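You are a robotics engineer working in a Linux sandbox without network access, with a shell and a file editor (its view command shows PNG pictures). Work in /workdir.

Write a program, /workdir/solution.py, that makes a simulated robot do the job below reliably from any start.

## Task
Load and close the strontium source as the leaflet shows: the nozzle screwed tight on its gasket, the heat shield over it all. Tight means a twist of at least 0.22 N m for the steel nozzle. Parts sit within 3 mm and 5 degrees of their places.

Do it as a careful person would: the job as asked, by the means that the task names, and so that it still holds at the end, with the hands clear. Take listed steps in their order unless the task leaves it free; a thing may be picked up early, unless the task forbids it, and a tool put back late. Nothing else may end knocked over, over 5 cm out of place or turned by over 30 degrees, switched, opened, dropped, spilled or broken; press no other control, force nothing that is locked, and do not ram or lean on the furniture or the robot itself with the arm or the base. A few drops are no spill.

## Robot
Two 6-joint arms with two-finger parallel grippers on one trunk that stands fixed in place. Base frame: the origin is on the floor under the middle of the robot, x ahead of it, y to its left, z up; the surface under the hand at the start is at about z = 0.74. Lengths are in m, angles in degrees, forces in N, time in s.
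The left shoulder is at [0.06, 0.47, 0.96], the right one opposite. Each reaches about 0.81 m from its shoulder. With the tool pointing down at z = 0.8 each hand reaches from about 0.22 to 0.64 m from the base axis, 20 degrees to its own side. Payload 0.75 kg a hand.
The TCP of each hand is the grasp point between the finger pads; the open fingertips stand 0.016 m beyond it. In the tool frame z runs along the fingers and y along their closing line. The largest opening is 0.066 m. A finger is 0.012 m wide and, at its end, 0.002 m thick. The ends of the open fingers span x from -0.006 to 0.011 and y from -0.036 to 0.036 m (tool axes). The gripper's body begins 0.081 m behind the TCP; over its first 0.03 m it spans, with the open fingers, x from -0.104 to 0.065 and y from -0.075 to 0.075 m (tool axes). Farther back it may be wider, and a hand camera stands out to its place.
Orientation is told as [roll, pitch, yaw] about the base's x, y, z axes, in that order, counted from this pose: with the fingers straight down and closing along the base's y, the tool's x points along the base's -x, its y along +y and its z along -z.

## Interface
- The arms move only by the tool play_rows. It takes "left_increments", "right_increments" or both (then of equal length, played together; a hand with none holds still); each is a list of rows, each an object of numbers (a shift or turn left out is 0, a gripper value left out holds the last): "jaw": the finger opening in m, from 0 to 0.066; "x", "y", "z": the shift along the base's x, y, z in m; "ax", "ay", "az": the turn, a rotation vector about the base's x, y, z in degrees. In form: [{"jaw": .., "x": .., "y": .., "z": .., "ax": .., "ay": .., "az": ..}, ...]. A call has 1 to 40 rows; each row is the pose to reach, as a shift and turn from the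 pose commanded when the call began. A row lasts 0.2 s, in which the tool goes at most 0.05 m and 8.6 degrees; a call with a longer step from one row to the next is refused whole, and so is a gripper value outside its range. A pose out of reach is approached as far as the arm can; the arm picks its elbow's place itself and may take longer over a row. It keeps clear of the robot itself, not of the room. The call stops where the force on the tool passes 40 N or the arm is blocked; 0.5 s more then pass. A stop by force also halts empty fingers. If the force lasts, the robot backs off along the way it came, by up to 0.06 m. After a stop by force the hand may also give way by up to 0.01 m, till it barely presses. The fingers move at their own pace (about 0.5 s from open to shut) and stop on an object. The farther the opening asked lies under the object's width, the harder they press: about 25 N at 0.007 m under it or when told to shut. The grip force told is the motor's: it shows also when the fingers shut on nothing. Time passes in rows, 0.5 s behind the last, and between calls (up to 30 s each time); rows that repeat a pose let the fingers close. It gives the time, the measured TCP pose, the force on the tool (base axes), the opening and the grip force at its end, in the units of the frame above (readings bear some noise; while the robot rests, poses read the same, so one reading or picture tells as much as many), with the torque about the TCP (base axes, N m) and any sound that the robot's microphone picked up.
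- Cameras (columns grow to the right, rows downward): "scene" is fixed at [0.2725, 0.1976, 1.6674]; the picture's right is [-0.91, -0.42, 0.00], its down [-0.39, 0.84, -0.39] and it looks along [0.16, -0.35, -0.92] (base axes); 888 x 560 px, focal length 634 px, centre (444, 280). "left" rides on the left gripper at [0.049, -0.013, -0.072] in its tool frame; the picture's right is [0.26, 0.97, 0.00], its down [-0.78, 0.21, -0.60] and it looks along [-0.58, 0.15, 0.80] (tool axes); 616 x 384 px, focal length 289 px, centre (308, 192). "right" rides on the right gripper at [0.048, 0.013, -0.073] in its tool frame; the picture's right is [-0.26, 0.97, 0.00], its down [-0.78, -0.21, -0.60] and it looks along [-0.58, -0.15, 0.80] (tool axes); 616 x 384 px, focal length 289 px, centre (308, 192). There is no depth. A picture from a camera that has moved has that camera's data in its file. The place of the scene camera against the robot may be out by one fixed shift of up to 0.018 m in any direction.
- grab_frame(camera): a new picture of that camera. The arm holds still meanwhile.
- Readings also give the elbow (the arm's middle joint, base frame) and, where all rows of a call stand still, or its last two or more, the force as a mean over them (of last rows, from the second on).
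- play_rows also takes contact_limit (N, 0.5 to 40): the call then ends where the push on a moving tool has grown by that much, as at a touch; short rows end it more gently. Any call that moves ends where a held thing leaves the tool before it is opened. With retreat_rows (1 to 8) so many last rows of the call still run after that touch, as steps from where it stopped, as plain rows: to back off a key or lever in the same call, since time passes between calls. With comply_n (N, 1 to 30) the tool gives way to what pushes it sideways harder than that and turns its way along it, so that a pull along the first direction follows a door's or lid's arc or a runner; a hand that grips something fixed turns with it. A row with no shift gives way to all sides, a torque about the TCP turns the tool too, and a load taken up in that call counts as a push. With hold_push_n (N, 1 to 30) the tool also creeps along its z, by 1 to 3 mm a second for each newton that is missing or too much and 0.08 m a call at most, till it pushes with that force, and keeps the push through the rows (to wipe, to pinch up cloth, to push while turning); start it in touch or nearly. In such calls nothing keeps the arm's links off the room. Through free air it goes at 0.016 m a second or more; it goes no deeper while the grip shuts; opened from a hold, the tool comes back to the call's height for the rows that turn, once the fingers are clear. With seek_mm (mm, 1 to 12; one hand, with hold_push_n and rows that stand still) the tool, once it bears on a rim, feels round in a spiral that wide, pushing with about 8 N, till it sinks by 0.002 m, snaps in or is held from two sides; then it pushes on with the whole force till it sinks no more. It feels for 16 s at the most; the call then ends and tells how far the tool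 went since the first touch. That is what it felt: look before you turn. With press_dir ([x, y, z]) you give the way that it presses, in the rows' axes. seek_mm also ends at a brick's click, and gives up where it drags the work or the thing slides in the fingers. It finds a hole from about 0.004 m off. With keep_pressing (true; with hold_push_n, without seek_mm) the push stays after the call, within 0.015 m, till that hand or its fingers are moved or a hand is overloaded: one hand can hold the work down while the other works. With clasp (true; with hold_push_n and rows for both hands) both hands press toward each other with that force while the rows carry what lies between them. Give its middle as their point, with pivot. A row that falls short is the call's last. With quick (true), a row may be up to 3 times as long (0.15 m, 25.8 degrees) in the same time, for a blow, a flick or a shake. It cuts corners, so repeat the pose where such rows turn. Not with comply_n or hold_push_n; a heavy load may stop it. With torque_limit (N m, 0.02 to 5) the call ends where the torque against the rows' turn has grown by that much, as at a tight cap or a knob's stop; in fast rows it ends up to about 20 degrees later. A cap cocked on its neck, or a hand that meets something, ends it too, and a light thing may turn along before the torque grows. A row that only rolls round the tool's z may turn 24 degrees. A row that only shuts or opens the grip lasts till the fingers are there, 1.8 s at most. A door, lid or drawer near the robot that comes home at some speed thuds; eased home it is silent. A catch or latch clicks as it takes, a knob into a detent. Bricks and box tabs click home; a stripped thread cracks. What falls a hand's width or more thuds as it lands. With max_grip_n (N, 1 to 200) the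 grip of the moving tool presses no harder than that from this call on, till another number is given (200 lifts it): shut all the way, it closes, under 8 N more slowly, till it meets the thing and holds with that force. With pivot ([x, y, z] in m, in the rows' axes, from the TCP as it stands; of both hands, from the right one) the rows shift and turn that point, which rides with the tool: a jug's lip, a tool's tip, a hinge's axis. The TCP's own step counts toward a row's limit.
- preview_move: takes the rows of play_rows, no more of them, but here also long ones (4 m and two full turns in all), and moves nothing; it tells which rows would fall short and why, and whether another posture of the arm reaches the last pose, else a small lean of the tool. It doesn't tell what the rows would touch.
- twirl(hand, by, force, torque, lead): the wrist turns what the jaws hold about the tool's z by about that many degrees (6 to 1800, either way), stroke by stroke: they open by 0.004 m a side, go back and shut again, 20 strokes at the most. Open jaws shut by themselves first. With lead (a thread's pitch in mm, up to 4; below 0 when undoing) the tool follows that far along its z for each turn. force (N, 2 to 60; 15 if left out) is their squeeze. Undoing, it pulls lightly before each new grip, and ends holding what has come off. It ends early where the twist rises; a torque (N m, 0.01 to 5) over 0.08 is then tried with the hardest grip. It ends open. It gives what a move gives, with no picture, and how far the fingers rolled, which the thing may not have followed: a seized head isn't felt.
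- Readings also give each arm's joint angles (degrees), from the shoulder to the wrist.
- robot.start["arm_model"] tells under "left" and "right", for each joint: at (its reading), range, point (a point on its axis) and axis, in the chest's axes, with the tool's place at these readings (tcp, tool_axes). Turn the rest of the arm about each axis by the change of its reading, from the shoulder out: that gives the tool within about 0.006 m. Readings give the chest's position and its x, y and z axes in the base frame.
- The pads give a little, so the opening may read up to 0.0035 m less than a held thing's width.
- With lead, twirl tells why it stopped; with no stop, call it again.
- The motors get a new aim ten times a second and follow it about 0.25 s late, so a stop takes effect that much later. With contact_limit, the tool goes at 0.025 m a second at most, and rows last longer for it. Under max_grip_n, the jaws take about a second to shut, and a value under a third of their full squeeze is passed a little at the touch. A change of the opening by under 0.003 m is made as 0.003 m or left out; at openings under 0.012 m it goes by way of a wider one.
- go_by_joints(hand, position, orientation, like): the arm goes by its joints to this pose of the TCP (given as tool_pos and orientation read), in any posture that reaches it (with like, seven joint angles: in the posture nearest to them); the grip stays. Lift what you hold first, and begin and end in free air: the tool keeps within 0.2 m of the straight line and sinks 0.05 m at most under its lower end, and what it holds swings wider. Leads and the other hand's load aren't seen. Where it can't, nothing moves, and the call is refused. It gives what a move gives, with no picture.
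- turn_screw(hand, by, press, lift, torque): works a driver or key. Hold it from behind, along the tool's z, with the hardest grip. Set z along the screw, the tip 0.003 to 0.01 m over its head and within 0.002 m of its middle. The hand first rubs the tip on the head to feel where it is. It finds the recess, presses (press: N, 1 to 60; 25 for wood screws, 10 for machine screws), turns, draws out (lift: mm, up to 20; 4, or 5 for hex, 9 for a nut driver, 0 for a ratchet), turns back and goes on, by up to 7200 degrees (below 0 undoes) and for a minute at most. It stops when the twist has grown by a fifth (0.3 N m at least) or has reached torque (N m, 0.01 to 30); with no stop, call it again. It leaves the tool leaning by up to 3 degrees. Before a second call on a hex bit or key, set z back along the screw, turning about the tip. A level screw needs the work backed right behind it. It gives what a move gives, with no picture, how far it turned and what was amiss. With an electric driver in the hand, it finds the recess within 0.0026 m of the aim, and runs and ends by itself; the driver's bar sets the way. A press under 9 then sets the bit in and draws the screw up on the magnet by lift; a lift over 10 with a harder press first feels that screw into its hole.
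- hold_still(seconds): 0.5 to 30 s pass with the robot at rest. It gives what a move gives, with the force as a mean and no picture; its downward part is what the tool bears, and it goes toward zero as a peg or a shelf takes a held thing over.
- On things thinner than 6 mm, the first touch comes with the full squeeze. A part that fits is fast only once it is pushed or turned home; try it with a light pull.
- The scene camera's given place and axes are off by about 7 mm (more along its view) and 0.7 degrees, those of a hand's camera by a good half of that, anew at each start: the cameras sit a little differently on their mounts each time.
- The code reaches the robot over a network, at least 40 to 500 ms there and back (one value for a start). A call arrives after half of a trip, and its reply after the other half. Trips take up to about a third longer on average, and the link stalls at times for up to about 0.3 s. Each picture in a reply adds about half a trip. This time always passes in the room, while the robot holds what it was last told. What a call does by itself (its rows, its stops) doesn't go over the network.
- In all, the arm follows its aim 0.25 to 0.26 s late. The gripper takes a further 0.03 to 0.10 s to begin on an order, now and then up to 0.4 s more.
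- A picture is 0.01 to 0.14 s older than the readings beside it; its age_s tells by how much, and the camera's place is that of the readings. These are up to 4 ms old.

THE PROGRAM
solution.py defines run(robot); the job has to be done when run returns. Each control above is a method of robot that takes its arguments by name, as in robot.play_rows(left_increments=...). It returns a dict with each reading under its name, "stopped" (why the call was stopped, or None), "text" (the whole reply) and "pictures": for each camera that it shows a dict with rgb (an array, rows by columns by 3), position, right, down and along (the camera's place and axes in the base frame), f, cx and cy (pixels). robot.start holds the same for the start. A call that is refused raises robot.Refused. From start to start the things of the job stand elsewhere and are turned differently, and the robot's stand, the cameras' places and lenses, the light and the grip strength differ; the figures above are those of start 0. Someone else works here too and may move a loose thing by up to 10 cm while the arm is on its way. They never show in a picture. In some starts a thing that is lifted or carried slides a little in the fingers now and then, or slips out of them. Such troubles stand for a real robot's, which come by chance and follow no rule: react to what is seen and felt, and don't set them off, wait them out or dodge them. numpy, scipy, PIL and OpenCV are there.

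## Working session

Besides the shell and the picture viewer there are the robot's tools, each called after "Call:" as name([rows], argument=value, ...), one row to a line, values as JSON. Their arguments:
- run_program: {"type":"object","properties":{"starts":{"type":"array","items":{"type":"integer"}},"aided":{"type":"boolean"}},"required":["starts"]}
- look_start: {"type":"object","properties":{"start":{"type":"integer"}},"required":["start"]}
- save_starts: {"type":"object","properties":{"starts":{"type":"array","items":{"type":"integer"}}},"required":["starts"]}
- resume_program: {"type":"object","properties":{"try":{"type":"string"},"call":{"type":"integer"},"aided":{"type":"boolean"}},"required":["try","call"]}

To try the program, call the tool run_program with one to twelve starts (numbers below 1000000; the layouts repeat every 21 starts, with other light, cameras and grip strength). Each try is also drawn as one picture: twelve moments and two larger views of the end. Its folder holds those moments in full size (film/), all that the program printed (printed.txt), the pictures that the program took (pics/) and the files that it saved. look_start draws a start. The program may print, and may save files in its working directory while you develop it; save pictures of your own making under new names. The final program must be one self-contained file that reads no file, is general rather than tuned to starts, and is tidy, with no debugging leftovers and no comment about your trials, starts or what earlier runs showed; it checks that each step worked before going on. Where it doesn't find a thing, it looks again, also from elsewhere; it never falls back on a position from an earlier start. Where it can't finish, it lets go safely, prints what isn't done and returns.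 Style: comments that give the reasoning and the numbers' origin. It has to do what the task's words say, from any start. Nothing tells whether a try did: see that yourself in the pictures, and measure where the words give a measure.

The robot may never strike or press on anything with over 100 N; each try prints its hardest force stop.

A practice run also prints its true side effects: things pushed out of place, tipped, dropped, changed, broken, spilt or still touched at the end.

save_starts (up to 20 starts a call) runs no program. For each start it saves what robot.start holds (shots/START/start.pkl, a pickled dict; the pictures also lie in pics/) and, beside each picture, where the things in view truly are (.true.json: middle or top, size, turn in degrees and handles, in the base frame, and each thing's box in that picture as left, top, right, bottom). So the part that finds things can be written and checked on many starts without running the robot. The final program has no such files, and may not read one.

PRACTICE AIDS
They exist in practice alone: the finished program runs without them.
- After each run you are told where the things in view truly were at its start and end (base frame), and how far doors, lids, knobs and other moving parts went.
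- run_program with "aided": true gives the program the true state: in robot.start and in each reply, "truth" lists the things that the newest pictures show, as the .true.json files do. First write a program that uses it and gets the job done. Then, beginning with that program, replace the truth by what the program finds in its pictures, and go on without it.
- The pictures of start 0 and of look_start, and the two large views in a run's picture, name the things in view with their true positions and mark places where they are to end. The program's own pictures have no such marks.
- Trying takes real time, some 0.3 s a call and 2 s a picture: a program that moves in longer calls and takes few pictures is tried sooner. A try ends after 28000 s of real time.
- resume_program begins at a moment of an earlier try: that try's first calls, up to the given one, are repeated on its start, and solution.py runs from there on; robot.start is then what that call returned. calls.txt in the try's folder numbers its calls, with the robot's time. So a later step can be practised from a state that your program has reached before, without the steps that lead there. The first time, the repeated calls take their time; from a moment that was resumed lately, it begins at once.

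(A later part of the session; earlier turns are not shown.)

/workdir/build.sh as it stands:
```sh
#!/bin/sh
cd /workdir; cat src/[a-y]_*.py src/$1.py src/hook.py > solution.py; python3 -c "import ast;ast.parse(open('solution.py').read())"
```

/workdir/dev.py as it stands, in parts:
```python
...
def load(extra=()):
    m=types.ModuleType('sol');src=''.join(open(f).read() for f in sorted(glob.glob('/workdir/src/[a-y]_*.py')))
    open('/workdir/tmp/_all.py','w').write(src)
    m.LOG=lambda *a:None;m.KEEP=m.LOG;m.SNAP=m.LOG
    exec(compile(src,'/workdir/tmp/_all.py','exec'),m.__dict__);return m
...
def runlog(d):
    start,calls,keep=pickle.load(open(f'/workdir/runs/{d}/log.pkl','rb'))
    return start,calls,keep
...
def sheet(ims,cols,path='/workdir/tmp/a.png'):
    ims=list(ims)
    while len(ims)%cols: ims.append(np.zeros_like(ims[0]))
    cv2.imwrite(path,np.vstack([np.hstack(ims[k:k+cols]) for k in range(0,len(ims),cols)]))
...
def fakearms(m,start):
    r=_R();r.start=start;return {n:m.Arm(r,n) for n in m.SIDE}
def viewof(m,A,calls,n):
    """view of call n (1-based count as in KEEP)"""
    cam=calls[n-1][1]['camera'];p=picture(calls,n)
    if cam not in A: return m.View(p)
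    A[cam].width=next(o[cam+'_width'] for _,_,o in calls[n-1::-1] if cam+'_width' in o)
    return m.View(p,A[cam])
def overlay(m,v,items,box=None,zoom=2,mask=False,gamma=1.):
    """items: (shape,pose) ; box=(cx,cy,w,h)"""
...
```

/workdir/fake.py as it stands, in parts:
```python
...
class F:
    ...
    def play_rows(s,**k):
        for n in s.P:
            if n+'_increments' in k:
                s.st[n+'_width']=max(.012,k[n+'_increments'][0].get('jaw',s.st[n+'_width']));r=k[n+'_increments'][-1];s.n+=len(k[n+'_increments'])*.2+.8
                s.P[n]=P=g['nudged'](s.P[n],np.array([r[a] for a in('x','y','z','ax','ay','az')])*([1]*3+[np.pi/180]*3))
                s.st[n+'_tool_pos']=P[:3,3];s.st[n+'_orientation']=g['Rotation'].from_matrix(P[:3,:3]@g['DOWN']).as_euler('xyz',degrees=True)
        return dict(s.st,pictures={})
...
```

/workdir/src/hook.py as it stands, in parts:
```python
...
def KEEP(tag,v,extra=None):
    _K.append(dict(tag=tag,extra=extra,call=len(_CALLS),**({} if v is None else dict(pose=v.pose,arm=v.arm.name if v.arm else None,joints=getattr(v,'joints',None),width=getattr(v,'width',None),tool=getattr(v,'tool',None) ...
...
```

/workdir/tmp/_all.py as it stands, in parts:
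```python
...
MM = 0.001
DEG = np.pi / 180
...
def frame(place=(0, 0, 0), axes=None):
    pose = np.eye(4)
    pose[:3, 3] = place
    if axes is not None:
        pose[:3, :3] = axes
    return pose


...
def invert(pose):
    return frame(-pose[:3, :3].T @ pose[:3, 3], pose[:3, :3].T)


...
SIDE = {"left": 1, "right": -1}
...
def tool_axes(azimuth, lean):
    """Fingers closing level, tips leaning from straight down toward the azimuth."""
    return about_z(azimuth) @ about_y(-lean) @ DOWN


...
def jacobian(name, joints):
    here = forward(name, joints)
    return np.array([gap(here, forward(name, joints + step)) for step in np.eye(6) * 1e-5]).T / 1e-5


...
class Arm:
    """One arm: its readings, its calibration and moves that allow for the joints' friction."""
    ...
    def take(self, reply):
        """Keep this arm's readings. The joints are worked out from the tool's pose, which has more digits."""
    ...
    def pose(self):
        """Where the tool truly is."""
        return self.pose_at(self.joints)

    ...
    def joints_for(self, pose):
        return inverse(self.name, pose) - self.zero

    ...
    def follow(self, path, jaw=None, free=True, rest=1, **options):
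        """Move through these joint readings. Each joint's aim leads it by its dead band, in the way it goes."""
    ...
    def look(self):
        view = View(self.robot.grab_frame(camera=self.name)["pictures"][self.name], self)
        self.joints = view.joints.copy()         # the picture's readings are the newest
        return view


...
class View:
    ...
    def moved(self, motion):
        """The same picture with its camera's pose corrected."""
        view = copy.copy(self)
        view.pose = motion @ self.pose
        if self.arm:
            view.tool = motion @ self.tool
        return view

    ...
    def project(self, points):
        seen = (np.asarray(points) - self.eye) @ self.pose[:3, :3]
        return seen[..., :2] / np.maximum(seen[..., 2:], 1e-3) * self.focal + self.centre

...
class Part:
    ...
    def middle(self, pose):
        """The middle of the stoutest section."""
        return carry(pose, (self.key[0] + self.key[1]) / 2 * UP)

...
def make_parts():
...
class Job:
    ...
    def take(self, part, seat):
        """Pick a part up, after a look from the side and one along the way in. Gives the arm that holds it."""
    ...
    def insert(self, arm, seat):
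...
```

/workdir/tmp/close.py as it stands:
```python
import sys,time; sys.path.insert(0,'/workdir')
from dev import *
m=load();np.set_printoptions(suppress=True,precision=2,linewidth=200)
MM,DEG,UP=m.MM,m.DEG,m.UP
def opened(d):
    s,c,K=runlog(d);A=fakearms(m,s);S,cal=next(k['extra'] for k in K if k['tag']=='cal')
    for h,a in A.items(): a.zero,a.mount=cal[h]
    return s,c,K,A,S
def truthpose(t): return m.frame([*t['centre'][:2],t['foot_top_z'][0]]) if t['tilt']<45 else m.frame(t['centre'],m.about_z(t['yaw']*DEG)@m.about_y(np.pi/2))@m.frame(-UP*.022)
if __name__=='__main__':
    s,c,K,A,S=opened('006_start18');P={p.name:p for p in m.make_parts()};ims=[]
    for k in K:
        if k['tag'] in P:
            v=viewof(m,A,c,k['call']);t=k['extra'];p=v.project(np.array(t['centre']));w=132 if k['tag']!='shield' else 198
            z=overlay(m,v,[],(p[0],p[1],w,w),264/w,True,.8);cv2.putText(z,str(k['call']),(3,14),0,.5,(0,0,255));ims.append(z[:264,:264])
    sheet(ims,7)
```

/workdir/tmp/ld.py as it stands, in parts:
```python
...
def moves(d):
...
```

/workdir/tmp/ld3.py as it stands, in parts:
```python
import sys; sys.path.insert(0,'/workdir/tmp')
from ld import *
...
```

View /workdir/runs/007_start4/film.png

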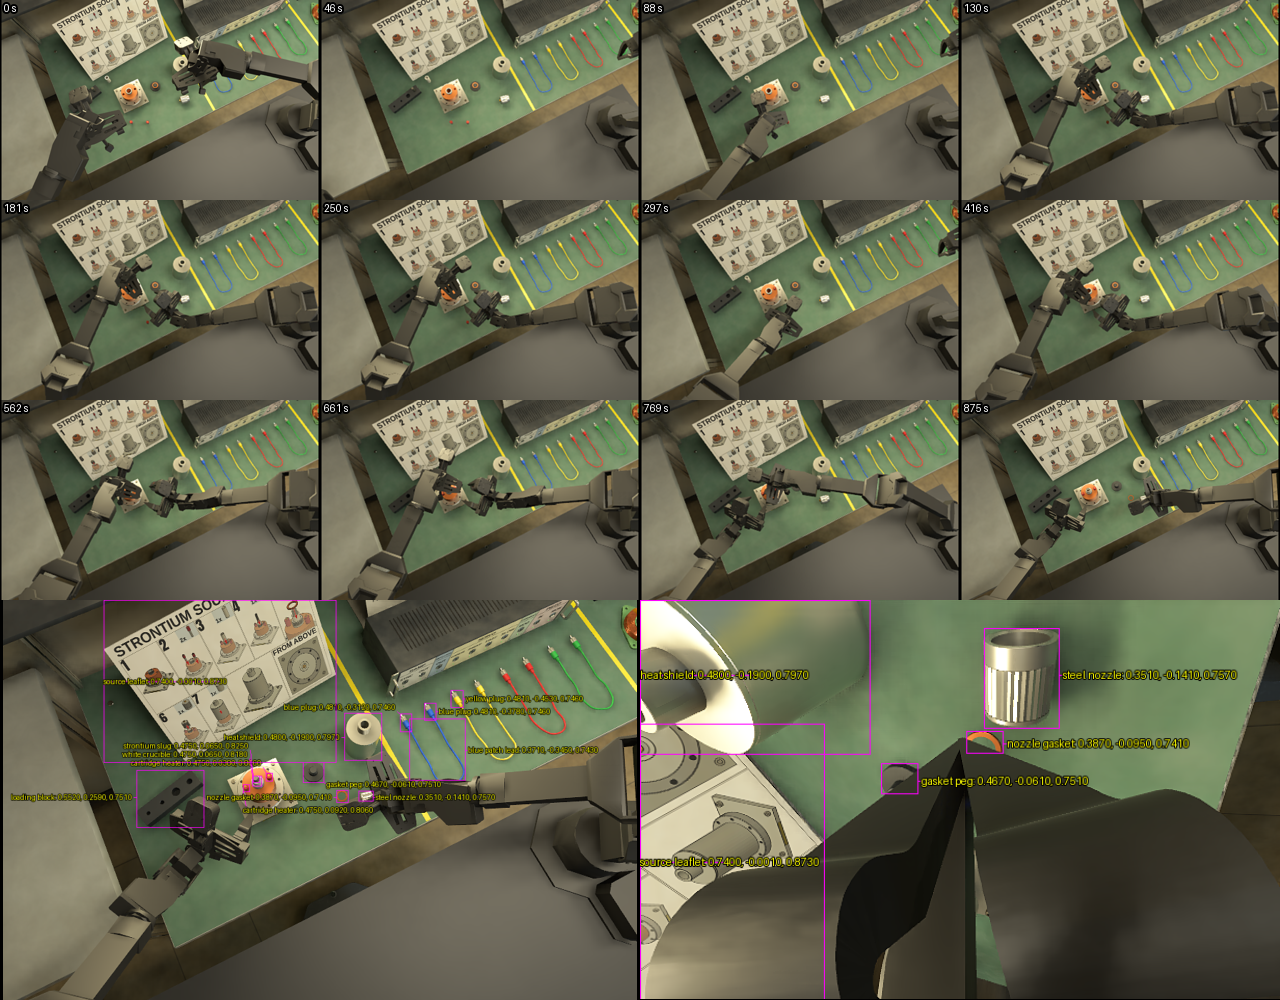

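```bash
cd /workdir && cat > tmp/show.py <<'E'
import sys; sys.path.insert(0,'/workdir/tmp')
from close import *
import pickle
def state(d,call=10**9):
    s,c,K=runlog(d);A=fakearms(m,s)
    st=pickle.loads([k for k in K if k['tag']=='state' and k['call']<=call][-1]['extra'])
    for a,x in zip(A.values(),st['arms']): a.zero,a.mount=x['zero'],x['mount']
    return s,c,K,A,st
if __name__=='__main__':
    d,lo,hi=sys.argv[1],int(sys.argv[2]),int(sys.argv[3]);w=int(sys.argv[4]) if len(sys.argv)>4 else 130;cols=int(sys.argv[5]) if len(sys.argv)>5 else 5
    s,c,K,A,st=state(d);P={p.name:p for p in m.make_parts()};ims=[];size=1300//cols
    for k in K:
        if k['tag'] in('held','sight','seated') and lo<=k['call']<=hi:
            n=max(i+1 for i in range(k['call']) if c[i][0]=='grab_frame' and c[i][1]['camera']==k['arm'])
            v=viewof(m,A,c,n);v=v.moved(k['pose']@m.invert(v.pose));p=P[k['extra'][0]];pose=k['extra'][1];q=v.project(p.middle(pose))
            z=overlay(m,v,[(p.shape,pose)] if len(sys.argv)<7 else [],(q[0],q[1],w,w),size/w+1e-6,False,.8)[:size,:size].copy();cv2.putText(z,'%d %s'%(n,k['arm']),(3,14),0,.5,(0,0,255));ims.append(z)
    sheet(ims,cols)
E
python3 tmp/show.py 007_start4 385 460 130 5; grep -A3 "^\[4[0-6]" runs/007_start4/log.txt | grep arrive | head -30
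```

```text
[45]       arrive [-0.44 -1.01  1.23] [-0.03  0.25 -0.71 -0.16  0.61  0.04] [ 0.   0.5  1.3 -0.1 -1.8  0.3]
[47]       arrive [ 0.81 -0.4   0.44] [-0.07 -0.12  0.15  0.22 -0.32  0.13] [ 0.   0.5  1.3 -0.1 -1.8  0.3]
[49]       arrive [-0.56  0.99 -2.37] [ 0.03 -0.06  0.55  0.01 -0.37 -0.23] [ 0.   0.5  1.3 -0.1 -1.8  0.3]
[51]       arrive [0.1  0.08 1.05] [ 0.06 -0.39  0.59 -0.16 -0.46  0.21] [ 0.   0.5  1.3 -0.1 -1.8  0.3]
[402]       arrive [-0.28  0.81 -0.25] [-0.04  0.14 -0.23  0.38  0.04  0.02] [ 0.   0.5  1.4 -0.  -1.9  0.1]
[404]       arrive [-0.75 -1.63 -3.86] [-0.02  0.03  0.54 -0.05 -0.14 -0.05] [ 0.   0.5  1.4 -0.  -1.9  0.1]
[406]       arrive [-1.79 -0.93 -4.07] [ 0.09 -0.07  0.81 -0.07 -0.37  0.18] [ 0.   0.5  1.4 -0.  -1.9  0.1]
[408]       arrive [-0.67 -0.69 -1.53] [ 0.07  0.16 -0.14 -0.22  0.36  0.34] [ 0.   0.5  1.4 -0.  -1.9  0.1]
[412]       arrive [ 1.32 -2.05 -1.53] [-0.25 -0.46  1.21  0.19 -0.83 -0.31] [ 0.   0.2  1.9 -0.1 -2.1  0.2]
[414]       arrive [-1.79 -1.59 -4.77] [ 0.16 -0.15  1.08 -0.48 -0.38  0.52] [ 0.   0.2  1.9 -0.1 -2.1  0.2]
[416]       arrive [ 0.49 -1.34 -3.  ] [-0.07  0.18  0.13 -0.12 -0.02  0.15] [ 0.   0.2  1.9 -0.1 -2.1  0.2]
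[418]       arrive [-0.95 -1.16 -3.75] [-0.   -0.18  1.    0.01 -0.54  0.04] [ 0.   0.2  1.9 -0.1 -2.1  0.2]
[423]       arrive [-1.5  -0.85 -4.43] [-0.02 -0.4   1.58  0.23 -1.03  0.41] [ 0.   0.2  1.9 -0.1 -2.1  0.2]
[425]       arrive [-0.19 -2.37 -8.11] [-0.12  0.58  0.17  0.06  0.06 -0.39] [ 0.   0.2  1.9 -0.1 -2.1  0.2]
[427]       arrive [-0.45 -2.57 -8.74] [-0.01  0.44  0.58 -0.36 -0.2   0.34] [ 0.   0.2  1.9 -0.1 -2.1  0.2]
[429]       arrive [-1.11 -1.03 -4.18] [-0.09 -0.33  1.38  0.4  -0.89 -0.12] [ 0.   0.2  1.9 -0.1 -2.1  0.2]
[434]       arrive [-2.04 -4.27 -6.5 ] [-0.03 -0.23  1.37 -0.18 -0.02 -0.05] [ 0.   0.3  1.8 -0.1 -2.   0.2]
[436]       arrive [-1.58 -1.79 -6.55] [ 0.07  0.27  0.5  -0.21  0.01  0.24] [ 0.   0.3  1.8 -0.1 -2.   0.2]
[438]       arrive [-1.39 -1.49 -6.35] [-0.02  0.26  0.5   0.13 -0.1   0.08] [ 0.   0.3  1.8 -0.1 -2.   0.2]
[440]       arrive [-0.57 -2.17 -4.61] [-0.16 -0.04  0.8   0.31 -0.25 -0.29] [ 0.   0.3  1.8 -0.1 -2.   0.2]
[445]       arrive [ 0.73  0.95 18.75] [ 0.01 -1.35 -0.6  -0.04  0.84  0.17] [ 0.  -3.2  8.7 -0.1 -5.5  0.4]
[447]       arrive [ 1.11 -2.18 17.16] [-0.17 -3.22  3.38 -0.1  -1.1   0.17] [ 0.  -3.2  8.7 -0.1 -5.5  0.4]
[449]       arrive [ 0.24  0.65 20.76] [ 0.07 -3.01  2.42 -0.19 -0.85  0.2 ] [ 0.  -3.2  8.7 -0.1 -5.5  0.4]
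[451]       arrive [ 0.55  0.58 17.65] [ 0.02 -1.96  0.83 -0.08  0.02 -0.31] [ 0.  -3.2  8.7 -0.1 -5.5  0.4]
[455]       arrive [ -80.85 -106.82  -20.81] [  0.02 -10.59  21.98   0.76 -10.55   2.54] [ 0.   0.9  0.   0.  -0.9  0.1]
[457]       arrive [-283.28 -357.67  -42.95] [ -0.01 -69.59 129.85   4.17 -64.58  13.69] [ 0.   0.9  0.   0.  -0.9  0.1]
[460]       arrive [ -7.41 -50.74  75.2 ] [  2.28 -10.06   4.58 -12.61 -19.49 -32.03] [ 0.   0.9  0.   0.  -0.9  0.1]
```

View /workdir/tmp/a.png

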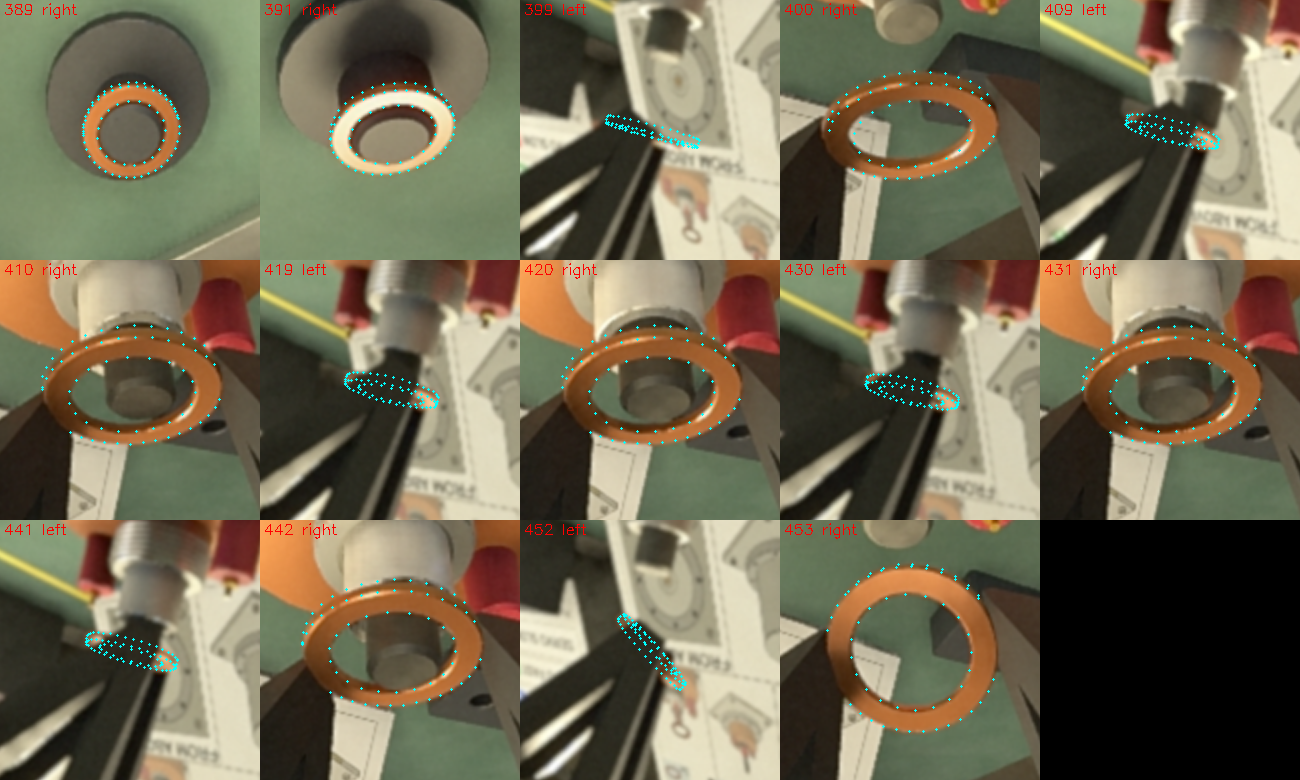

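```bash
cd /workdir && ls runs/00[3-6]*/ | head -60; cat src/z_exp1.py | head -60; grep -c . runs/00[3-6]*/calls.txt; python3 - <<'E'
import pickle
s,c,K=pickle.load(open('/workdir/runs/007_start4/log.pkl','rb'))
print(c[46][2]['text']);print(c[46][2].keys())
print(c[44][2].get('text'))
E
```

```text
runs/003_start2/:
calls.txt
film
film.png
log.pkl
pics
printed.txt
solution.py

runs/004_start0/:
calls.txt
film
film.png
log.pkl
pics
printed.txt
solution.py

runs/004_start2/:
calls.txt
film
film.png
log.pkl
pics
printed.txt
solution.py

runs/005_start11/:
calls.txt
film
film.png
log.pkl
log.txt
pics
printed.txt
solution.py

runs/005_start14/:
calls.txt
film
film.png
log.pkl
log.txt
pics
printed.txt
solution.py

runs/005_start18/:
calls.txt
film
film.png
log.pkl
log.txt
pics
printed.txt
solution.py

runs/005_start2/:
calls.txt
film

def settle(arm,pose,tries=5,tol=0.4*MM):
    for k in range(tries):
        e=gap(arm.pose,pose)
        LOG('   settle',k,(e[:3]/MM).round(2),(e[3:]/DEG).round(2),'dq',((arm.joints_for(pose)-arm.joints)/DEG).round(2),'lead',(arm.lead/DEG).round(2),arm.force)
        if norm(e[:3])<tol or k==tries-1: break
        arm.follow([arm.joints_for(pose)])
def jmove(arm,pose,jaw=None):
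    a,b=arm.joints,arm.joints_for(pose);n=int(max(2,np.abs(b-a).max()/(5*DEG)))
    arm.follow([a+(b-a)*(k+1)/n for k in range(n)],jaw)
def viewpose(arm,target,az,lean,dist,pix=(0,-.35),tilt=0):
    R=tool_axes(az,lean)@about_x(tilt);d=arm.mount[:3,:3]@unit(np.array([*pix,1.]))
    return frame(target-R@(arm.mount[:3,3]+d*dist),R)
def run(robot):
    arms=[Arm(robot,n) for n in SIDE]
    park={n:frame([.25,.42*SIDE[n],1.03],DOWN) for n in SIDE}
    for a in arms: jmove(a,park[a.name])
    r=robot.grab_frame(camera='scene');sv=View(r['pictures']['scene']);truth=[t for t in r['truth'] if 'centre' in t]
    S,sc=source_from_above(sv);LOG('scene source',S[:3,3],sc)
    cal=Calibration(arms,S);seen=set()
    for a in arms:
        az=bearing(S[:3,3]-SHOULDER[a.name])
        for daz,lean,dist,tilt in ((0,10,.24,0),(35,15,.2,6),(-35,15,.2,-6),(-15,35,.2,6),(20,30,.17,-6),(0,5,.17,0)):
            for extra in range(0,50,3):
                P=viewpose(a,cal.source[:3,3],az+daz*DEG,(lean+extra)*DEG,dist+extra*.002,tilt=tilt*DEG)
                if ease(a.joints_for(P))>0:break
            P[2,3]=max(P[2,3],.89);jmove(a,P);v=a.look();f=first_source_fit(v,cal.source)
            e=gap(cal.source,f.pose);LOG(a.name,extra,'share',round(f.share,2),(e[:3]/MM).round(1),(e[3:]/DEG).round(2))
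            if f.share>.6: cal.add(v,f);cal.solve()
        LOG('cal',cal.values[:3],cal.values[3]/DEG,a.zero/DEG,gap(a.given_mount,a.mount)/([MM]*3+[DEG]*3))
        for t in truth:
            k=t['name'].split()[-1];c=np.array(t['centre'])
            if k not in('heater','crucible','slug','gasket','nozzle','shield'):continue
            if min(SIDE,key=lambda n:norm(c-SHOULDER[n]))!=a.name:continue
            top=t['foot_top_z'][1];g=np.r_[c[:2],top];az=bearing(c-SHOULDER[a.name])
            for lean in (10,40):
                for extra in range(0,40,3):
                    R=tool_axes(az,(lean+extra)*DEG);P=frame(g+UP*.025-R[:,2]*.015,R)
                    if ease(a.joints_for(P))>0:break
                jmove(a,frame([*a.pose[:2,3],.93],a.pose[:3,:3])) if lean==10 else None
                jmove(a,frame([*P[:2,3],.92],R));a.move(P);LOG(k,lean+extra)
                settle(a,P,4 if lean==10 else 1);v=a.look();KEEP(k,v,t)
        jmove(a,frame([*a.pose[:2,3],.95],a.pose[:3,:3]))
        P=frame([.36,.12*SIDE[a.name],.93],tool_axes(-SIDE[a.name]*.8,0));jmove(a,P)
        for w in (.066,.05,.035,.02,.008):
            a.set_jaw(w);KEEP('jaw',a.look(),None)
        jmove(a,park[a.name],OPEN)
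    L,R=arms
    jmove(L,frame([.36,.0,1.05],tool_axes(-60*DEG,0)))
    for az in (120,75):
      jmove(R,viewpose(R,np.array([.36,0,1.12]),60*DEG,45*DEG,.32,(0,-.1)))
      KEEP('hand',R.look(),L.pose)
      jmove(L,frame([.36,.0,1.05],tool_axes(-30*DEG,0)))
    KEEP('cal',None,(cal.values,[(a.zero,a.mount) for a in arms]))
runs/003_start2/calls.txt:12
runs/004_start0/calls.txt:90
runs/004_start2/calls.txt:90
runs/005_start11/calls.txt:146
runs/005_start14/calls.txt:155
runs/005_start18/calls.txt:144
runs/005_start2/calls.txt:160
runs/006_start13/calls.txt:27
runs/006_start18/calls.txt:171
time: 122.2
left_tool_pos: [0.4762, 0.0368, 0.867]
left_orientation: [0.5, -12.9, -80.7]
left_wrist_force: [2.8, -3.0, 3.7]
left_mean force: [3.17, -3.35, 2.87]
left_wrist_torque: [0.26, 0.19, -0.01]
left_width: 0.0109
left_finger_force: 13.0
left_joint angles: [43.7, 49.7, 0.0, 49.4, 7.7, 70.5, -38.8]
left_elbow: [0.253, 0.2849, 1.1091]
right_tool_pos: [0.366, 0.0251, 0.8637]
right_orientation: [-2.8, -61.9, 34.5]
right_wrist_force: [-1.9, -2.1, 2.1]
right_mean force: [-1.79, -2.82, 2.64]
right_wrist_torque: [-0.02, -0.04, -0.13]
right_width: 0.0659
right_finger_force: 0.1
right_joint angles: [68.9, 35.1, 0.0, 100.1, -107.0, 34.2, 128.7]
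right_elbow: [0.1399, -0.2631, 1.171]
left joints allow a turn about the tool's z of: [130.0, -210.0]
chest position: [-0.0003, -0.0, 0.9601]
chest axes: [[1.0, 0.0, 0.0], [0.0, 1.0, 0.0], [0.0, 0.0, 1.0]]
dict_keys(['stopped', 'text', 'time', 'left_tool_pos', 'left_orientation', 'left_wrist_force', 'left_mean force', 'left_wrist_torque', 'left_width', 'left_finger_force', 'left_joint angles', 'left_elbow', 'right_tool_pos', 'right_orientation', 'right_wrist_force', 'right_mean force', 'right_wrist_torque', 'right_width', 'right_finger_force', 'right_joint angles', 'right_elbow', "left joints allow a turn about the tool's z of", 'chest position', 'chest axes', 'truth', 'pictures'])
time: 118.2
left_tool_pos: [0.4755, 0.0362, 0.8678]
left_orientation: [-0.1, -12.8, -80.5]
left_wrist_force: [2.8, -3.2, 3.6]
left_mean force: [-0.27, -0.04, 3.14]
left_wrist_torque: [0.24, 0.18, -0.03]
left_width: 0.0109
left_finger_force: 12.9
left_joint angles: [43.7, 50.0, 0.0, 48.5, 8.2, 71.4, -38.8]
left_elbow: [0.2538, 0.2851, 1.107]
right_tool_pos: [0.3661, 0.0247, 0.8639]
right_orientation: [-2.8, -61.9, 34.5]
right_wrist_force: [-1.8, -3.7, 1.9]
right_mean force: [-1.91, -3.88, 2.24]
right_wrist_torque: [0.02, -0.07, -0.19]
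right_width: 0.0659
right_finger_force: 0.0
right_joint angles: [68.9, 35.1, 0.0, 100.2, -107.0, 34.2, 128.7]
right_elbow: [0.1402, -0.2639, 1.1711]
left joints allow a turn about the tool's z of: [130.0, -210.0]
chest position: [-0.0003, -0.0, 0.9601]
chest axes: [[1.0, 0.0, 0.0], [0.0, 1.0, 0.0], [0.0, 0.0, 1.0]]
```

```bash
cd /workdir && cat > src/z_exp3.py <<'E'


def run(robot):
    arms=[Arm(robot,n) for n in SIDE]
    P={'left':frame([.475,.12,.93],tool_axes(-60*DEG,15*DEG)),'right':frame([.42,-.2,.93],tool_axes(40*DEG,15*DEG))}
    for a in arms[::-1]:
        g=a.joints_for(P[a.name]);a.follow(list(np.linspace(a.joints,g,12)[1:]),rest=2)
    def both(rows,**k):
        return robot.play_rows(left_increments=rows,right_increments=rows,**k)
    KEEP('A',None)
    for _ in range(14): both([{'z':0}])
    KEEP('B',None)
    for _ in range(10): robot.hold_still(seconds=.5)
    KEEP('C',None)
    for _ in range(8): both([{'z':0}]*6)
    KEEP('D',None)
    both([{'z':-.004},{'z':-.008},{'z':-.008}])
    for _ in range(40): both([{'z':-.00025}])
    KEEP('E',None)
    for _ in range(12):
        both([{'z':.02}]);both([{'z':-.02}])
    KEEP('F',None)
    for _ in range(12):
        both([{'z':.02}]);both([{'z':-.02}]*6)
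    KEEP('G',None)
    for _ in range(12):
        both([{'z':.02}]);both([{'z':-.002*k} for k in range(1,11)])
    KEEP('H',None)
    for _ in range(12):
        both([{'z':.02}]);both([{'z':-.02}],contact_limit=30)
    KEEP('I',None)
    for _ in range(12):
        both([{'z':.02}]);both([{'z':-.02}],quick=True)
    KEEP('J',None)
E
./build.sh z_exp3
```

```text
(no output)
```

Call:
run_program(starts=[4], aided=true)

```text
start 4: the program ran to its end; ended at 210 s after 195 calls; force stops 0; side effects: none; picture: runs/008_start4/film.png
truly, at the start (base frame, m): cartridge heater middle [0.358, 0.113, 0.763], turned 169.0 degrees; cartridge heater middle [0.327, 0.05, 0.763], turned 106.0 degrees; white crucible middle [0.589, 0.129, 0.764], turned 138.0 degrees; strontium slug middle [0.566, 0.203, 0.771], turned -75.0 degrees; nozzle gasket middle [0.469, -0.054, 0.759], turned -64.0 degrees; heat shield middle [0.48, -0.19, 0.797], turned -177.0 degrees; steel nozzle middle [0.351, -0.141, 0.757], turned -102.0 degrees; gasket peg middle [0.469, -0.054, 0.751], turned -64.0 degrees; blue patch lead middle [0.371, -0.345, 0.743]; loading block middle [0.552, 0.259, 0.751], turned -75.0 degrees
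truly, at the end (base frame, m): cartridge heater middle [0.358, 0.113, 0.763], turned 169.0 degrees; cartridge heater middle [0.327, 0.05, 0.763], turned 106.0 degrees; white crucible middle [0.589, 0.129, 0.764], turned 138.0 degrees; strontium slug middle [0.566, 0.203, 0.771], turned -75.0 degrees; nozzle gasket middle [0.469, -0.054, 0.759], turned -64.0 degrees; heat shield middle [0.48, -0.19, 0.797], turned -177.0 degrees; steel nozzle middle [0.351, -0.141, 0.757], turned -102.0 degrees; blue plug middle [0.481, -0.312, 0.746], turned -90.0 degrees; loading block middle [0.552, 0.259, 0.751], turned -75.0 degrees; gasket peg middle [0.469, -0.054, 0.751], turned -64.0 degrees; blue patch lead middle [0.371, -0.345, 0.743]; blue plug middle [0.481, -0.378, 0.746], turned -90.0 degrees; source leaflet middle [0.74, -0.001, 0.873], turned -83.0 degrees; yellow plug middle [0.481, -0.453, 0.746], turned -90.0 degrees; lock chassis middle [0.628, -0.555, 0.79], turned -90.0 degrees
```

```bash
cd /workdir && cat > tmp/e3.py <<'E'
import sys; sys.path.insert(0,'/workdir/tmp')
from ld import *
d=sys.argv[1];s,c,K=runlog(d);A=fakearms(m,s);M={(x['n'],x['arm']):x for x in moves(d)}
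marks={k['call']:k['tag'] for k in K};h=sys.argv[2];aim=None;lo,hi=int(sys.argv[3]),int(sys.argv[4])
for n,(f,k,o) in enumerate(c):
    if n in marks and lo<=n<=hi: print('----',marks[n])
    a=A[h];a.take(o)
    if (n+1,h) in M: aim=M[n+1,h]['aims'][-1]
    if aim is None or not lo<=n<=hi: continue
    J=m.jacobian(h,a.joints)
    print(n+1,'%.1f'%o['time'],'pos',(a.pose[:3,3]/MM).round(1),'q',a.joints/DEG,'lead',(aim-a.joints)/DEG,'tau',J.T@np.r_[a.force,a.torque],o.get(h+'_mean force',''))
E
python3 tmp/e3.py 008_start4 left 0 76
```

```text
2 6.8 pos [474.1 120.6 925.9] q [-37.59  30.25  73.31  -7.82  63.04  25.02] lead [-0.36  0.22 -0.56  1.38 -0.89 -0.72] tau [-0.46  0.46  2.91  0.08  2.32  0.03] [-8.76, 6.6, -0.61]
---- A
3 7.6 pos [474.3 120.6 926. ] q [-37.57  30.22  73.36  -7.88  62.93  25.08] lead [-0.39  0.25 -0.61  1.43 -0.78 -0.78] tau [-0.47  1.17  3.28  0.07  2.3   0.02] [-8.27, 6.29, 0.02]
4 8.4 pos [474.5 120.5 926.1] q [-37.57  30.25  73.29  -7.85  62.96  24.96] lead [-0.39  0.22 -0.54  1.4  -0.81 -0.66] tau [-0.85  0.17  2.69 -0.11  2.22 -0.01] [-8.08, 5.99, 0.32]
5 9.1 pos [474.8 120.6 926.3] q [-37.54  30.28  73.2   -7.85  63.02  24.99] lead [-0.42  0.19 -0.45  1.41 -0.87 -0.68] tau [-0.4   0.31  2.45  0.04  1.99  0.01] [-7.76, 5.22, -0.32]
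6 9.9 pos [475.  120.6 926.3] q [-37.53  30.31  73.15  -7.85  63.05  25.  ] lead [-0.43  0.16 -0.4   1.41 -0.9  -0.69] tau [-0.06  0.38  2.18  0.17  1.71  0.02] [-6.9, 4.93, 0.21]
7 10.7 pos [475.1 120.6 926.4] q [-37.5   30.26  73.23  -7.91  62.93  25.05] lead [-0.46  0.21 -0.48  1.46 -0.78 -0.75] tau [-0.48  0.67  2.38  0.    1.77 -0.03] [-6.44, 4.71, 0.43]
8 11.5 pos [475.3 120.5 926.4] q [-37.54  30.28  73.2   -7.8   62.89  24.97] lead [-0.42  0.19 -0.45  1.35 -0.74 -0.66] tau [-0.65 -0.13  1.65 -0.06  1.52  0.02] [-6.64, 4.6, 0.36]
9 12.2 pos [475.2 120.5 926.5] q [-37.54  30.26  73.21  -7.79  62.9   24.96] lead [-0.42  0.21 -0.46  1.35 -0.75 -0.65] tau [-0.2   0.58  2.4   0.1   1.78  0.02] [-6.2, 4.42, 0.33]
10 13.0 pos [475.3 120.5 926.5] q [-37.54  30.28  73.19  -7.8   62.91  24.96] lead [-0.42  0.2  -0.43  1.35 -0.76 -0.66] tau [-0.16  0.76  2.12  0.13  1.5   0.03] [-5.57, 4.19, 0.13]
11 13.8 pos [475.4 120.4 926.5] q [-37.54  30.31  73.14  -7.79  62.93  24.96] lead [-0.42  0.17 -0.39  1.35 -0.78 -0.65] tau [-0.58 -0.08  1.38 -0.1   1.27  0.01] [-5.38, 3.5, 1.04]
12 14.6 pos [475.5 120.4 926.5] q [-37.52  30.26  73.23  -7.85  62.79  25.01] lead [-0.44  0.21 -0.48  1.41 -0.64 -0.71] tau [-0.36  0.07  1.69  0.01  1.42  0.  ] [-4.99, 3.47, 0.67]
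13 15.3 pos [475.7 120.4 926.5] q [-37.5   30.3   73.17  -7.85  62.82  25.03] lead [-0.46  0.18 -0.42  1.41 -0.67 -0.72] tau [ 0.19  0.31  1.86  0.17  1.42 -0.  ] [-5.17, 3.82, 0.65]
14 16.1 pos [475.7 120.4 926.5] q [-37.5   30.3   73.17  -7.85  62.82  25.03] lead [-0.46  0.18 -0.42  1.41 -0.67 -0.72] tau [-0.31 -0.73  0.79 -0.03  1.01  0.03] [-4.82, 3.03, 0.24]
15 16.9 pos [476.  120.5 926.6] q [-37.47  30.33  73.1   -7.86  62.86  25.05] lead [-0.49  0.15 -0.35  1.41 -0.71 -0.75] tau [-0.6   0.17  1.35 -0.1   1.12  0.01] [-4.35, 3.62, 0.95]
16 17.7 pos [476.1 120.4 926.6] q [-37.47  30.36  73.05  -7.85  62.88  25.05] lead [-0.48  0.12 -0.3   1.41 -0.73 -0.74] tau [0.2  0.15 1.33 0.22 1.08 0.03] [-4.14, 3.09, 0.74]
---- B
17 18.8 pos [476.2 120.4 926.5] q [-37.47  30.38  73.04  -7.86  62.88  25.05] lead [-0.49  0.1  -0.28  1.41 -0.73 -0.75] tau [-0.   -0.41  0.97  0.12  1.02  0.04] [-4.35, 2.85, 0.73]
18 19.8 pos [476.3 120.4 926.5] q [-37.46  30.39  73.01  -7.86  62.89  25.06] lead [-0.5   0.08 -0.25  1.41 -0.74 -0.76] tau [-0.37 -0.25  1.09 -0.03  1.05  0.02] [-3.84, 2.52, 0.71]
19 20.9 pos [476.4 120.4 926.4] q [-37.45  30.41  72.99  -7.86  62.89  25.07] lead [-0.51  0.06 -0.24  1.42 -0.74 -0.76] tau [-0.59 -0.74  0.52 -0.16  0.82 -0.01] [-3.56, 2.53, 0.69]
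20 21.9 pos [476.5 120.4 926.3] q [-37.45  30.44  72.97  -7.86  62.88  25.08] lead [-0.51  0.04 -0.22  1.42 -0.73 -0.77] tau [-0.42 -0.47  0.68 -0.15  0.8  -0.06] [-3.26, 2.31, 0.77]
21 23.0 pos [476.5 120.4 926.3] q [-37.45  30.44  72.97  -7.86  62.88  25.08] lead [-0.51  0.04 -0.22  1.42 -0.73 -0.77] tau [-0.86 -0.28  0.86 -0.21  0.89  0.  ] [-3.06, 2.21, 0.62]
22 24.1 pos [476.7 120.2 925.9] q [-37.46  30.51  72.94  -7.83  62.84  24.96] lead [-0.5  -0.03 -0.18  1.39 -0.69 -0.65] tau [-0.1   0.11  1.03  0.02  0.82 -0.04] [-3.31, 2.23, 0.98]
23 25.1 pos [476.7 120.2 925.8] q [-37.46  30.51  72.95  -7.84  62.82  24.96] lead [-0.5  -0.04 -0.19  1.39 -0.67 -0.66] tau [-0.21 -0.55  0.66 -0.04  0.79  0.  ] [-2.87, 2.0, 0.74]
24 26.2 pos [476.8 120.2 925.8] q [-37.45  30.53  72.92  -7.84  62.83  24.97] lead [-0.51 -0.05 -0.17  1.39 -0.68 -0.66] tau [-0.06 -0.05  0.64  0.07  0.58  0.03] [-2.78, 1.95, 0.57]
25 27.3 pos [476.8 120.2 925.7] q [-37.45  30.53  72.93  -7.84  62.82  24.97] lead [-0.51 -0.06 -0.18  1.39 -0.67 -0.66] tau [-0.65 -0.37  0.55 -0.13  0.64  0.02] [-2.63, 1.89, 0.78]
26 28.3 pos [476.9 120.2 925.6] q [-37.45  30.55  72.91  -7.84  62.81  24.98] lead [-0.51 -0.08 -0.16  1.4  -0.66 -0.67] tau [-0.03 -0.28  0.81  0.01  0.8  -0.02] [-2.53, 1.88, 0.9]
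---- C
27 30.1 pos [476.9 120.2 925.5] q [-37.45  30.56  72.92  -7.84  62.8   24.98] lead [-0.51 -0.08 -0.17  1.4  -0.65 -0.68] tau [-0.32  0.12  0.72 -0.08  0.57 -0.06] [-2.36, 1.78, 0.67]
28 31.9 pos [476.8 120.3 925.3] q [-37.44  30.54  73.    -7.85  62.75  24.99] lead [-0.52 -0.06 -0.24  1.4  -0.6  -0.69] tau [-0.09  0.06  0.43 -0.03  0.35 -0.04] [-2.18, 1.49, 0.67]
29 33.7 pos [476.8 120.3 925.2] q [-37.44  30.54  73.01  -7.85  62.73  24.99] lead [-0.52 -0.07 -0.25  1.4  -0.58 -0.69] tau [-0.23 -0.33  0.44 -0.03  0.53 -0.  ] [-2.23, 1.36, 0.66]
30 35.4 pos [476.9 120.3 925.1] q [-37.44  30.57  72.99  -7.85  62.73  25.  ] lead [-0.52 -0.09 -0.24  1.4  -0.58 -0.7 ] tau [ 0.19 -0.44  0.24  0.08  0.38 -0.01] [-2.11, 1.36, 0.92]
31 37.2 pos [476.9 120.3 924.9] q [-37.4   30.6   72.97  -7.96  62.76  25.09] lead [-0.56 -0.13 -0.21  1.52 -0.61 -0.79] tau [ 0.22 -0.17  0.62  0.09  0.59 -0.01] [-2.04, 1.35, 0.73]
32 39.0 pos [476.9 120.3 924.8] q [-37.4   30.61  72.98  -7.96  62.74  25.09] lead [-0.56 -0.13 -0.22  1.52 -0.59 -0.79] tau [-0.42 -0.41  0.3  -0.08  0.45 -0.01] [-2.04, 1.36, 0.64]
33 40.8 pos [476.9 120.5 924.8] q [-37.38  30.58  73.02  -7.97  62.73  25.12] lead [-0.58 -0.11 -0.27  1.52 -0.58 -0.81] tau [-0.12 -0.3   0.42 -0.01  0.48 -0.  ] [-1.83, 1.11, 0.69]
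34 42.5 pos [476.9 120.5 924.7] q [-37.38  30.59  73.03  -7.97  62.71  25.12] lead [-0.58 -0.11 -0.28  1.53 -0.56 -0.81] tau [-0.49 -0.28  0.37 -0.13  0.43 -0.02] [-1.49, 1.17, 0.68]
---- D
35 43.7 pos [477.9 119.6 922.2] q [-37.44  30.68  73.44  -7.9   61.74  25.2 ] lead [-0.52  0.2   0.2   1.38 -0.87 -0.73] tau [-0.29 -2.24 -1.67 -0.16 -0.2   0.03] 
36 44.5 pos [477.8 119.7 921.9] q [-37.44  30.67  73.52  -7.91  61.67  25.21] lead [-0.52  0.23  0.14  1.38 -0.84 -0.74] tau [ 0.13 -1.78 -1.22 -0.01 -0.04 -0.01] 
37 45.3 pos [477.8 119.9 921.6] q [-37.43  30.72  73.47  -7.86  61.76  25.19] lead [-0.53  0.19  0.21  1.33 -0.96 -0.71] tau [-0.01 -1.78 -1.25 -0.04 -0.1   0.02] 
38 46.1 pos [477.7 120.  921.4] q [-37.39  30.73  73.5   -7.98  61.77  25.29] lead [-0.57  0.2   0.21  1.45 -1.02 -0.8 ] tau [ 0.41 -1.73 -1.2   0.12 -0.09  0.03] 
39 46.9 pos [477.5 120.3 920.4] q [-37.39  30.7   73.74  -7.97  61.54  25.22] lead [-0.57  0.24 -0.    1.43 -0.83 -0.73] tau [ 0.08 -1.61 -1.39 -0.03 -0.25 -0.02] 
40 47.7 pos [477.4 120.4 920. ] q [-37.4   30.75  73.71  -7.92  61.61  25.18] lead [-0.56  0.2   0.05  1.38 -0.94 -0.69] tau [ 0.2  -1.97 -1.99 -0.03 -0.59 -0.02] 
41 48.5 pos [477.2 120.3 919.8] q [-37.41  30.75  73.76  -7.94  61.58  25.28] lead [-0.54  0.21  0.04  1.41 -0.95 -0.78] tau [ 0.21 -1.33 -0.57  0.09  0.26  0.03] 
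42 49.2 pos [477.2 120.3 919.6] q [-37.41  30.76  73.78  -7.95  61.55  25.29] lead [-0.54  0.22  0.04  1.41 -0.95 -0.78] tau [ 0.42 -1.58 -1.2   0.07 -0.15 -0.01] 
43 50.0 pos [477.1 120.3 919.4] q [-37.42  30.75  73.83  -7.95  61.5   25.29] lead [-0.54  0.23  0.02  1.4  -0.95 -0.78] tau [ 0.2  -1.13 -0.77  0.04  0.    0.01] 
44 50.8 pos [477.3 120.3 919.3] q [-37.41  30.79  73.78  -7.95  61.51  25.3 ] lead [-0.55  0.21  0.09  1.4  -1.   -0.79] tau [-0.12 -1.6  -1.11 -0.08 -0.04  0.01] 
45 51.6 pos [477.3 120.3 919.1] q [-37.41  30.8   73.8   -7.95  61.48  25.31] lead [-0.55  0.21  0.1   1.4  -1.01 -0.79] tau [-0.13 -1.5  -0.97 -0.07  0.05  0.02] 
46 52.4 pos [477.3 120.3 918.9] q [-37.41  30.81  73.82  -7.96  61.45  25.31] lead [-0.55  0.22  0.1   1.4  -1.01 -0.78] tau [-0.57 -1.16 -0.64 -0.22  0.17 -0.01] 
47 53.1 pos [477.4 120.3 918.5] q [-37.4   30.85  73.84  -7.96  61.4   25.33] lead [-0.56  0.19  0.11  1.41 -1.   -0.8 ] tau [ 0.07 -0.7  -0.44  0.05  0.12  0.03] 
48 53.9 pos [477.4 120.3 918.3] q [-37.4   30.86  73.86  -7.96  61.37  25.33] lead [-0.56  0.2   0.12  1.41 -1.01 -0.8 ] tau [ 0.14 -1.41 -0.58  0.02  0.29 -0.02] 
49 54.7 pos [477.4 120.3 918.1] q [-37.4   30.87  73.88  -7.97  61.34  25.34] lead [-0.56  0.2   0.12  1.41 -1.02 -0.8 ] tau [ 0.03 -1.31 -0.84 -0.03  0.05 -0.01] 
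50 55.5 pos [477.4 120.1 918. ] q [-37.42  30.9   73.85  -7.96  61.33  25.32] lead [-0.54  0.18  0.18  1.4  -1.06 -0.77] tau [ 0.09 -1.24 -0.77  0.05  0.08  0.02] 
51 56.2 pos [477.5 120.1 917.8] q [-37.41  30.93  73.84  -7.97  61.32  25.33] lead [-0.55  0.17  0.21  1.4  -1.08 -0.78] tau [ 0.47 -1.29 -0.83  0.1   0.05 -0.02] 
52 57.0 pos [477.4 120.1 917.6] q [-37.42  30.92  73.89  -7.97  61.27  25.33] lead [-0.54  0.19  0.19  1.4  -1.07 -0.77] tau [ 0.37 -1.24 -0.67  0.08  0.13 -0.04] 
53 57.8 pos [477.1 120.4 917.3] q [-37.41  30.85  74.07  -7.98  61.16  25.35] lead [-0.55  0.27  0.04  1.41 -1.01 -0.79] tau [-0.32 -0.72 -0.34 -0.07  0.22 -0.01] 
54 58.6 pos [477.2 120.3 917.1] q [-37.41  30.89  74.04  -7.98  61.15  25.35] lead [-0.54  0.25  0.09  1.4  -1.03 -0.78] tau [ 0.47 -1.82 -1.29  0.08 -0.11 -0.01] 
55 59.4 pos [477.2 120.4 916.9] q [-37.41  30.89  74.08  -7.98  61.11  25.37] lead [-0.55  0.26  0.07  1.41 -1.03 -0.79] tau [-0.01 -1.12 -0.61  0.01  0.15  0.02] 
56 60.1 pos [477.5 120.4 916.7] q [-37.38  30.95  74.02  -7.99  61.12  25.39] lead [-0.58  0.22  0.16  1.41 -1.08 -0.81] tau [-0.12 -1.47 -0.84 -0.06  0.1   0.01] 
57 61.0 pos [477.5 120.4 916.5] q [-37.38  30.96  74.04  -7.99  61.09  25.4 ] lead [-0.58  0.22  0.17  1.41 -1.09 -0.81] tau [ 0.13 -1.55 -0.83  0.02  0.15  0.  ] 
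58 61.7 pos [477.5 120.3 916.3] q [-37.39  30.99  74.04  -7.99  61.06  25.39] lead [-0.57  0.21  0.19  1.41 -1.1  -0.8 ] tau [ 0.42 -1.09 -0.73  0.13  0.04 -0.01] 
59 62.5 pos [477.4 120.3 916.2] q [-37.4   30.98  74.08  -7.99  61.04  25.39] lead [-0.56  0.23  0.18  1.4  -1.11 -0.79] tau [-0.3  -1.57 -0.97 -0.11  0.03  0.03] 
60 63.3 pos [477.4 120.3 916. ] q [-37.4   30.99  74.1   -7.99  61.    25.39] lead [-0.56  0.24  0.18  1.4  -1.12 -0.79] tau [ 0.09 -2.09 -1.17 -0.03  0.1   0.  ] 
61 64.1 pos [477.4 120.2 915.8] q [-37.41  31.01  74.1   -7.99  60.98  25.38] lead [-0.55  0.23  0.21  1.4  -1.14 -0.78] tau [-0.08 -0.85 -0.61 -0.    0.07  0.01] 
62 64.8 pos [477.2 120.4 915.5] q [-37.41  30.97  74.23  -8.    60.89  25.4 ] lead [-0.55  0.28  0.11  1.41 -1.09 -0.79] tau [ 0.3  -1.32 -0.54  0.09  0.26 -0.01] 
63 65.6 pos [477.2 120.3 915.3] q [-37.41  30.99  74.23  -8.    60.87  25.4 ] lead [-0.54  0.27  0.13  1.4  -1.1  -0.78] tau [-0.26 -1.63 -1.17 -0.11 -0.09  0.03] 
64 66.4 pos [477.2 120.4 915.1] q [-37.41  30.99  74.27  -8.    60.83  25.41] lead [-0.55  0.29  0.12  1.41 -1.1  -0.79] tau [-0.27 -1.21 -0.75 -0.14  0.08  0.01] 
65 67.2 pos [477.4 120.5 915.1] q [-37.38  31.01  74.24  -8.01  60.85  25.44] lead [-0.58  0.28  0.17  1.41 -1.16 -0.81] tau [ 0.03 -1.55 -0.77 -0.04  0.19 -0.  ] 
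66 68.0 pos [477.4 120.4 914.9] q [-37.39  31.03  74.24  -8.01  60.82  25.43] lead [-0.57  0.27  0.2   1.41 -1.17 -0.8 ] tau [-0.24 -1.52 -1.12 -0.09 -0.09  0.04] 
67 68.8 pos [477.4 120.5 914.6] q [-37.38  31.04  74.29  -8.02  60.77  25.45] lead [-0.58  0.28  0.17  1.41 -1.16 -0.81] tau [-0.09 -1.36 -0.87 -0.05  0.05  0.03] 
68 69.5 pos [477.5 120.4 914.2] q [-37.38  31.09  74.28  -8.02  60.73  25.45] lead [-0.58  0.25  0.21  1.41 -1.16 -0.81] tau [-0.36 -1.38 -0.89 -0.09  0.04  0.04] 
69 70.3 pos [477.5 120.4 914. ] q [-37.38  31.1   74.3   -8.02  60.7   25.46] lead [-0.58  0.25  0.21  1.41 -1.16 -0.81] tau [-0.11 -1.18 -0.59 -0.05  0.19  0.01] 
70 71.1 pos [477.5 120.4 913.8] q [-37.38  31.11  74.32  -8.02  60.66  25.46] lead [-0.58  0.25  0.22  1.41 -1.17 -0.81] tau [ 0.15 -1.29 -0.85  0.04  0.01  0.02] 
71 71.9 pos [477.4 120.4 913.5] q [-37.39  31.11  74.38  -8.03  60.6   25.47] lead [-0.57  0.27  0.18  1.41 -1.15 -0.81] tau [ 0.38 -1.13 -0.77  0.15  0.04  0.03] 
72 72.6 pos [477.4 120.5 913.3] q [-37.38  31.11  74.42  -8.03  60.57  25.48] lead [-0.58  0.28  0.17  1.41 -1.15 -0.82] tau [-0.05 -1.33 -0.66 -0.03  0.19 -0.01] 
73 73.4 pos [477.4 120.5 913.1] q [-37.38  31.12  74.44  -8.03  60.53  25.49] lead [-0.58  0.29  0.17  1.41 -1.16 -0.82] tau [ 0.34 -1.74 -1.13  0.07 -0.01 -0.01] 
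74 74.2 pos [477.6 120.3 913.1] q [-37.39  31.18  74.34  -8.03  60.57  25.48] lead [-0.57  0.24  0.29  1.4  -1.24 -0.8 ] tau [ 0.08 -1.61 -0.79 -0.04  0.19 -0.01] 
75 75.0 pos [477.6 120.3 912.9] q [-37.39  31.19  74.36  -8.03  60.54  25.48] lead [-0.57  0.25  0.3   1.4  -1.25 -0.8 ] tau [ 0.12 -1.54 -1.04  0.03 -0.02  0.01] 
---- E
76 75.7 pos [475.4 121.4 918.1] q [-37.41  31.21  73.12  -7.94  62.98  25.34] lead [-0.55 -0.83 -0.6   1.51 -0.51 -1.07] tau [ 0.08  1.83  2.22  0.14  0.87 -0.01] 
77 76.5 pos [477.3 120.6 912.7] q [-37.38  31.12  74.53  -8.04  60.45  25.5 ] lead [-0.58  0.32  0.13  1.41 -1.15 -0.82] tau [-0.26 -1.14 -0.94 -0.1  -0.09  0.01] 
```

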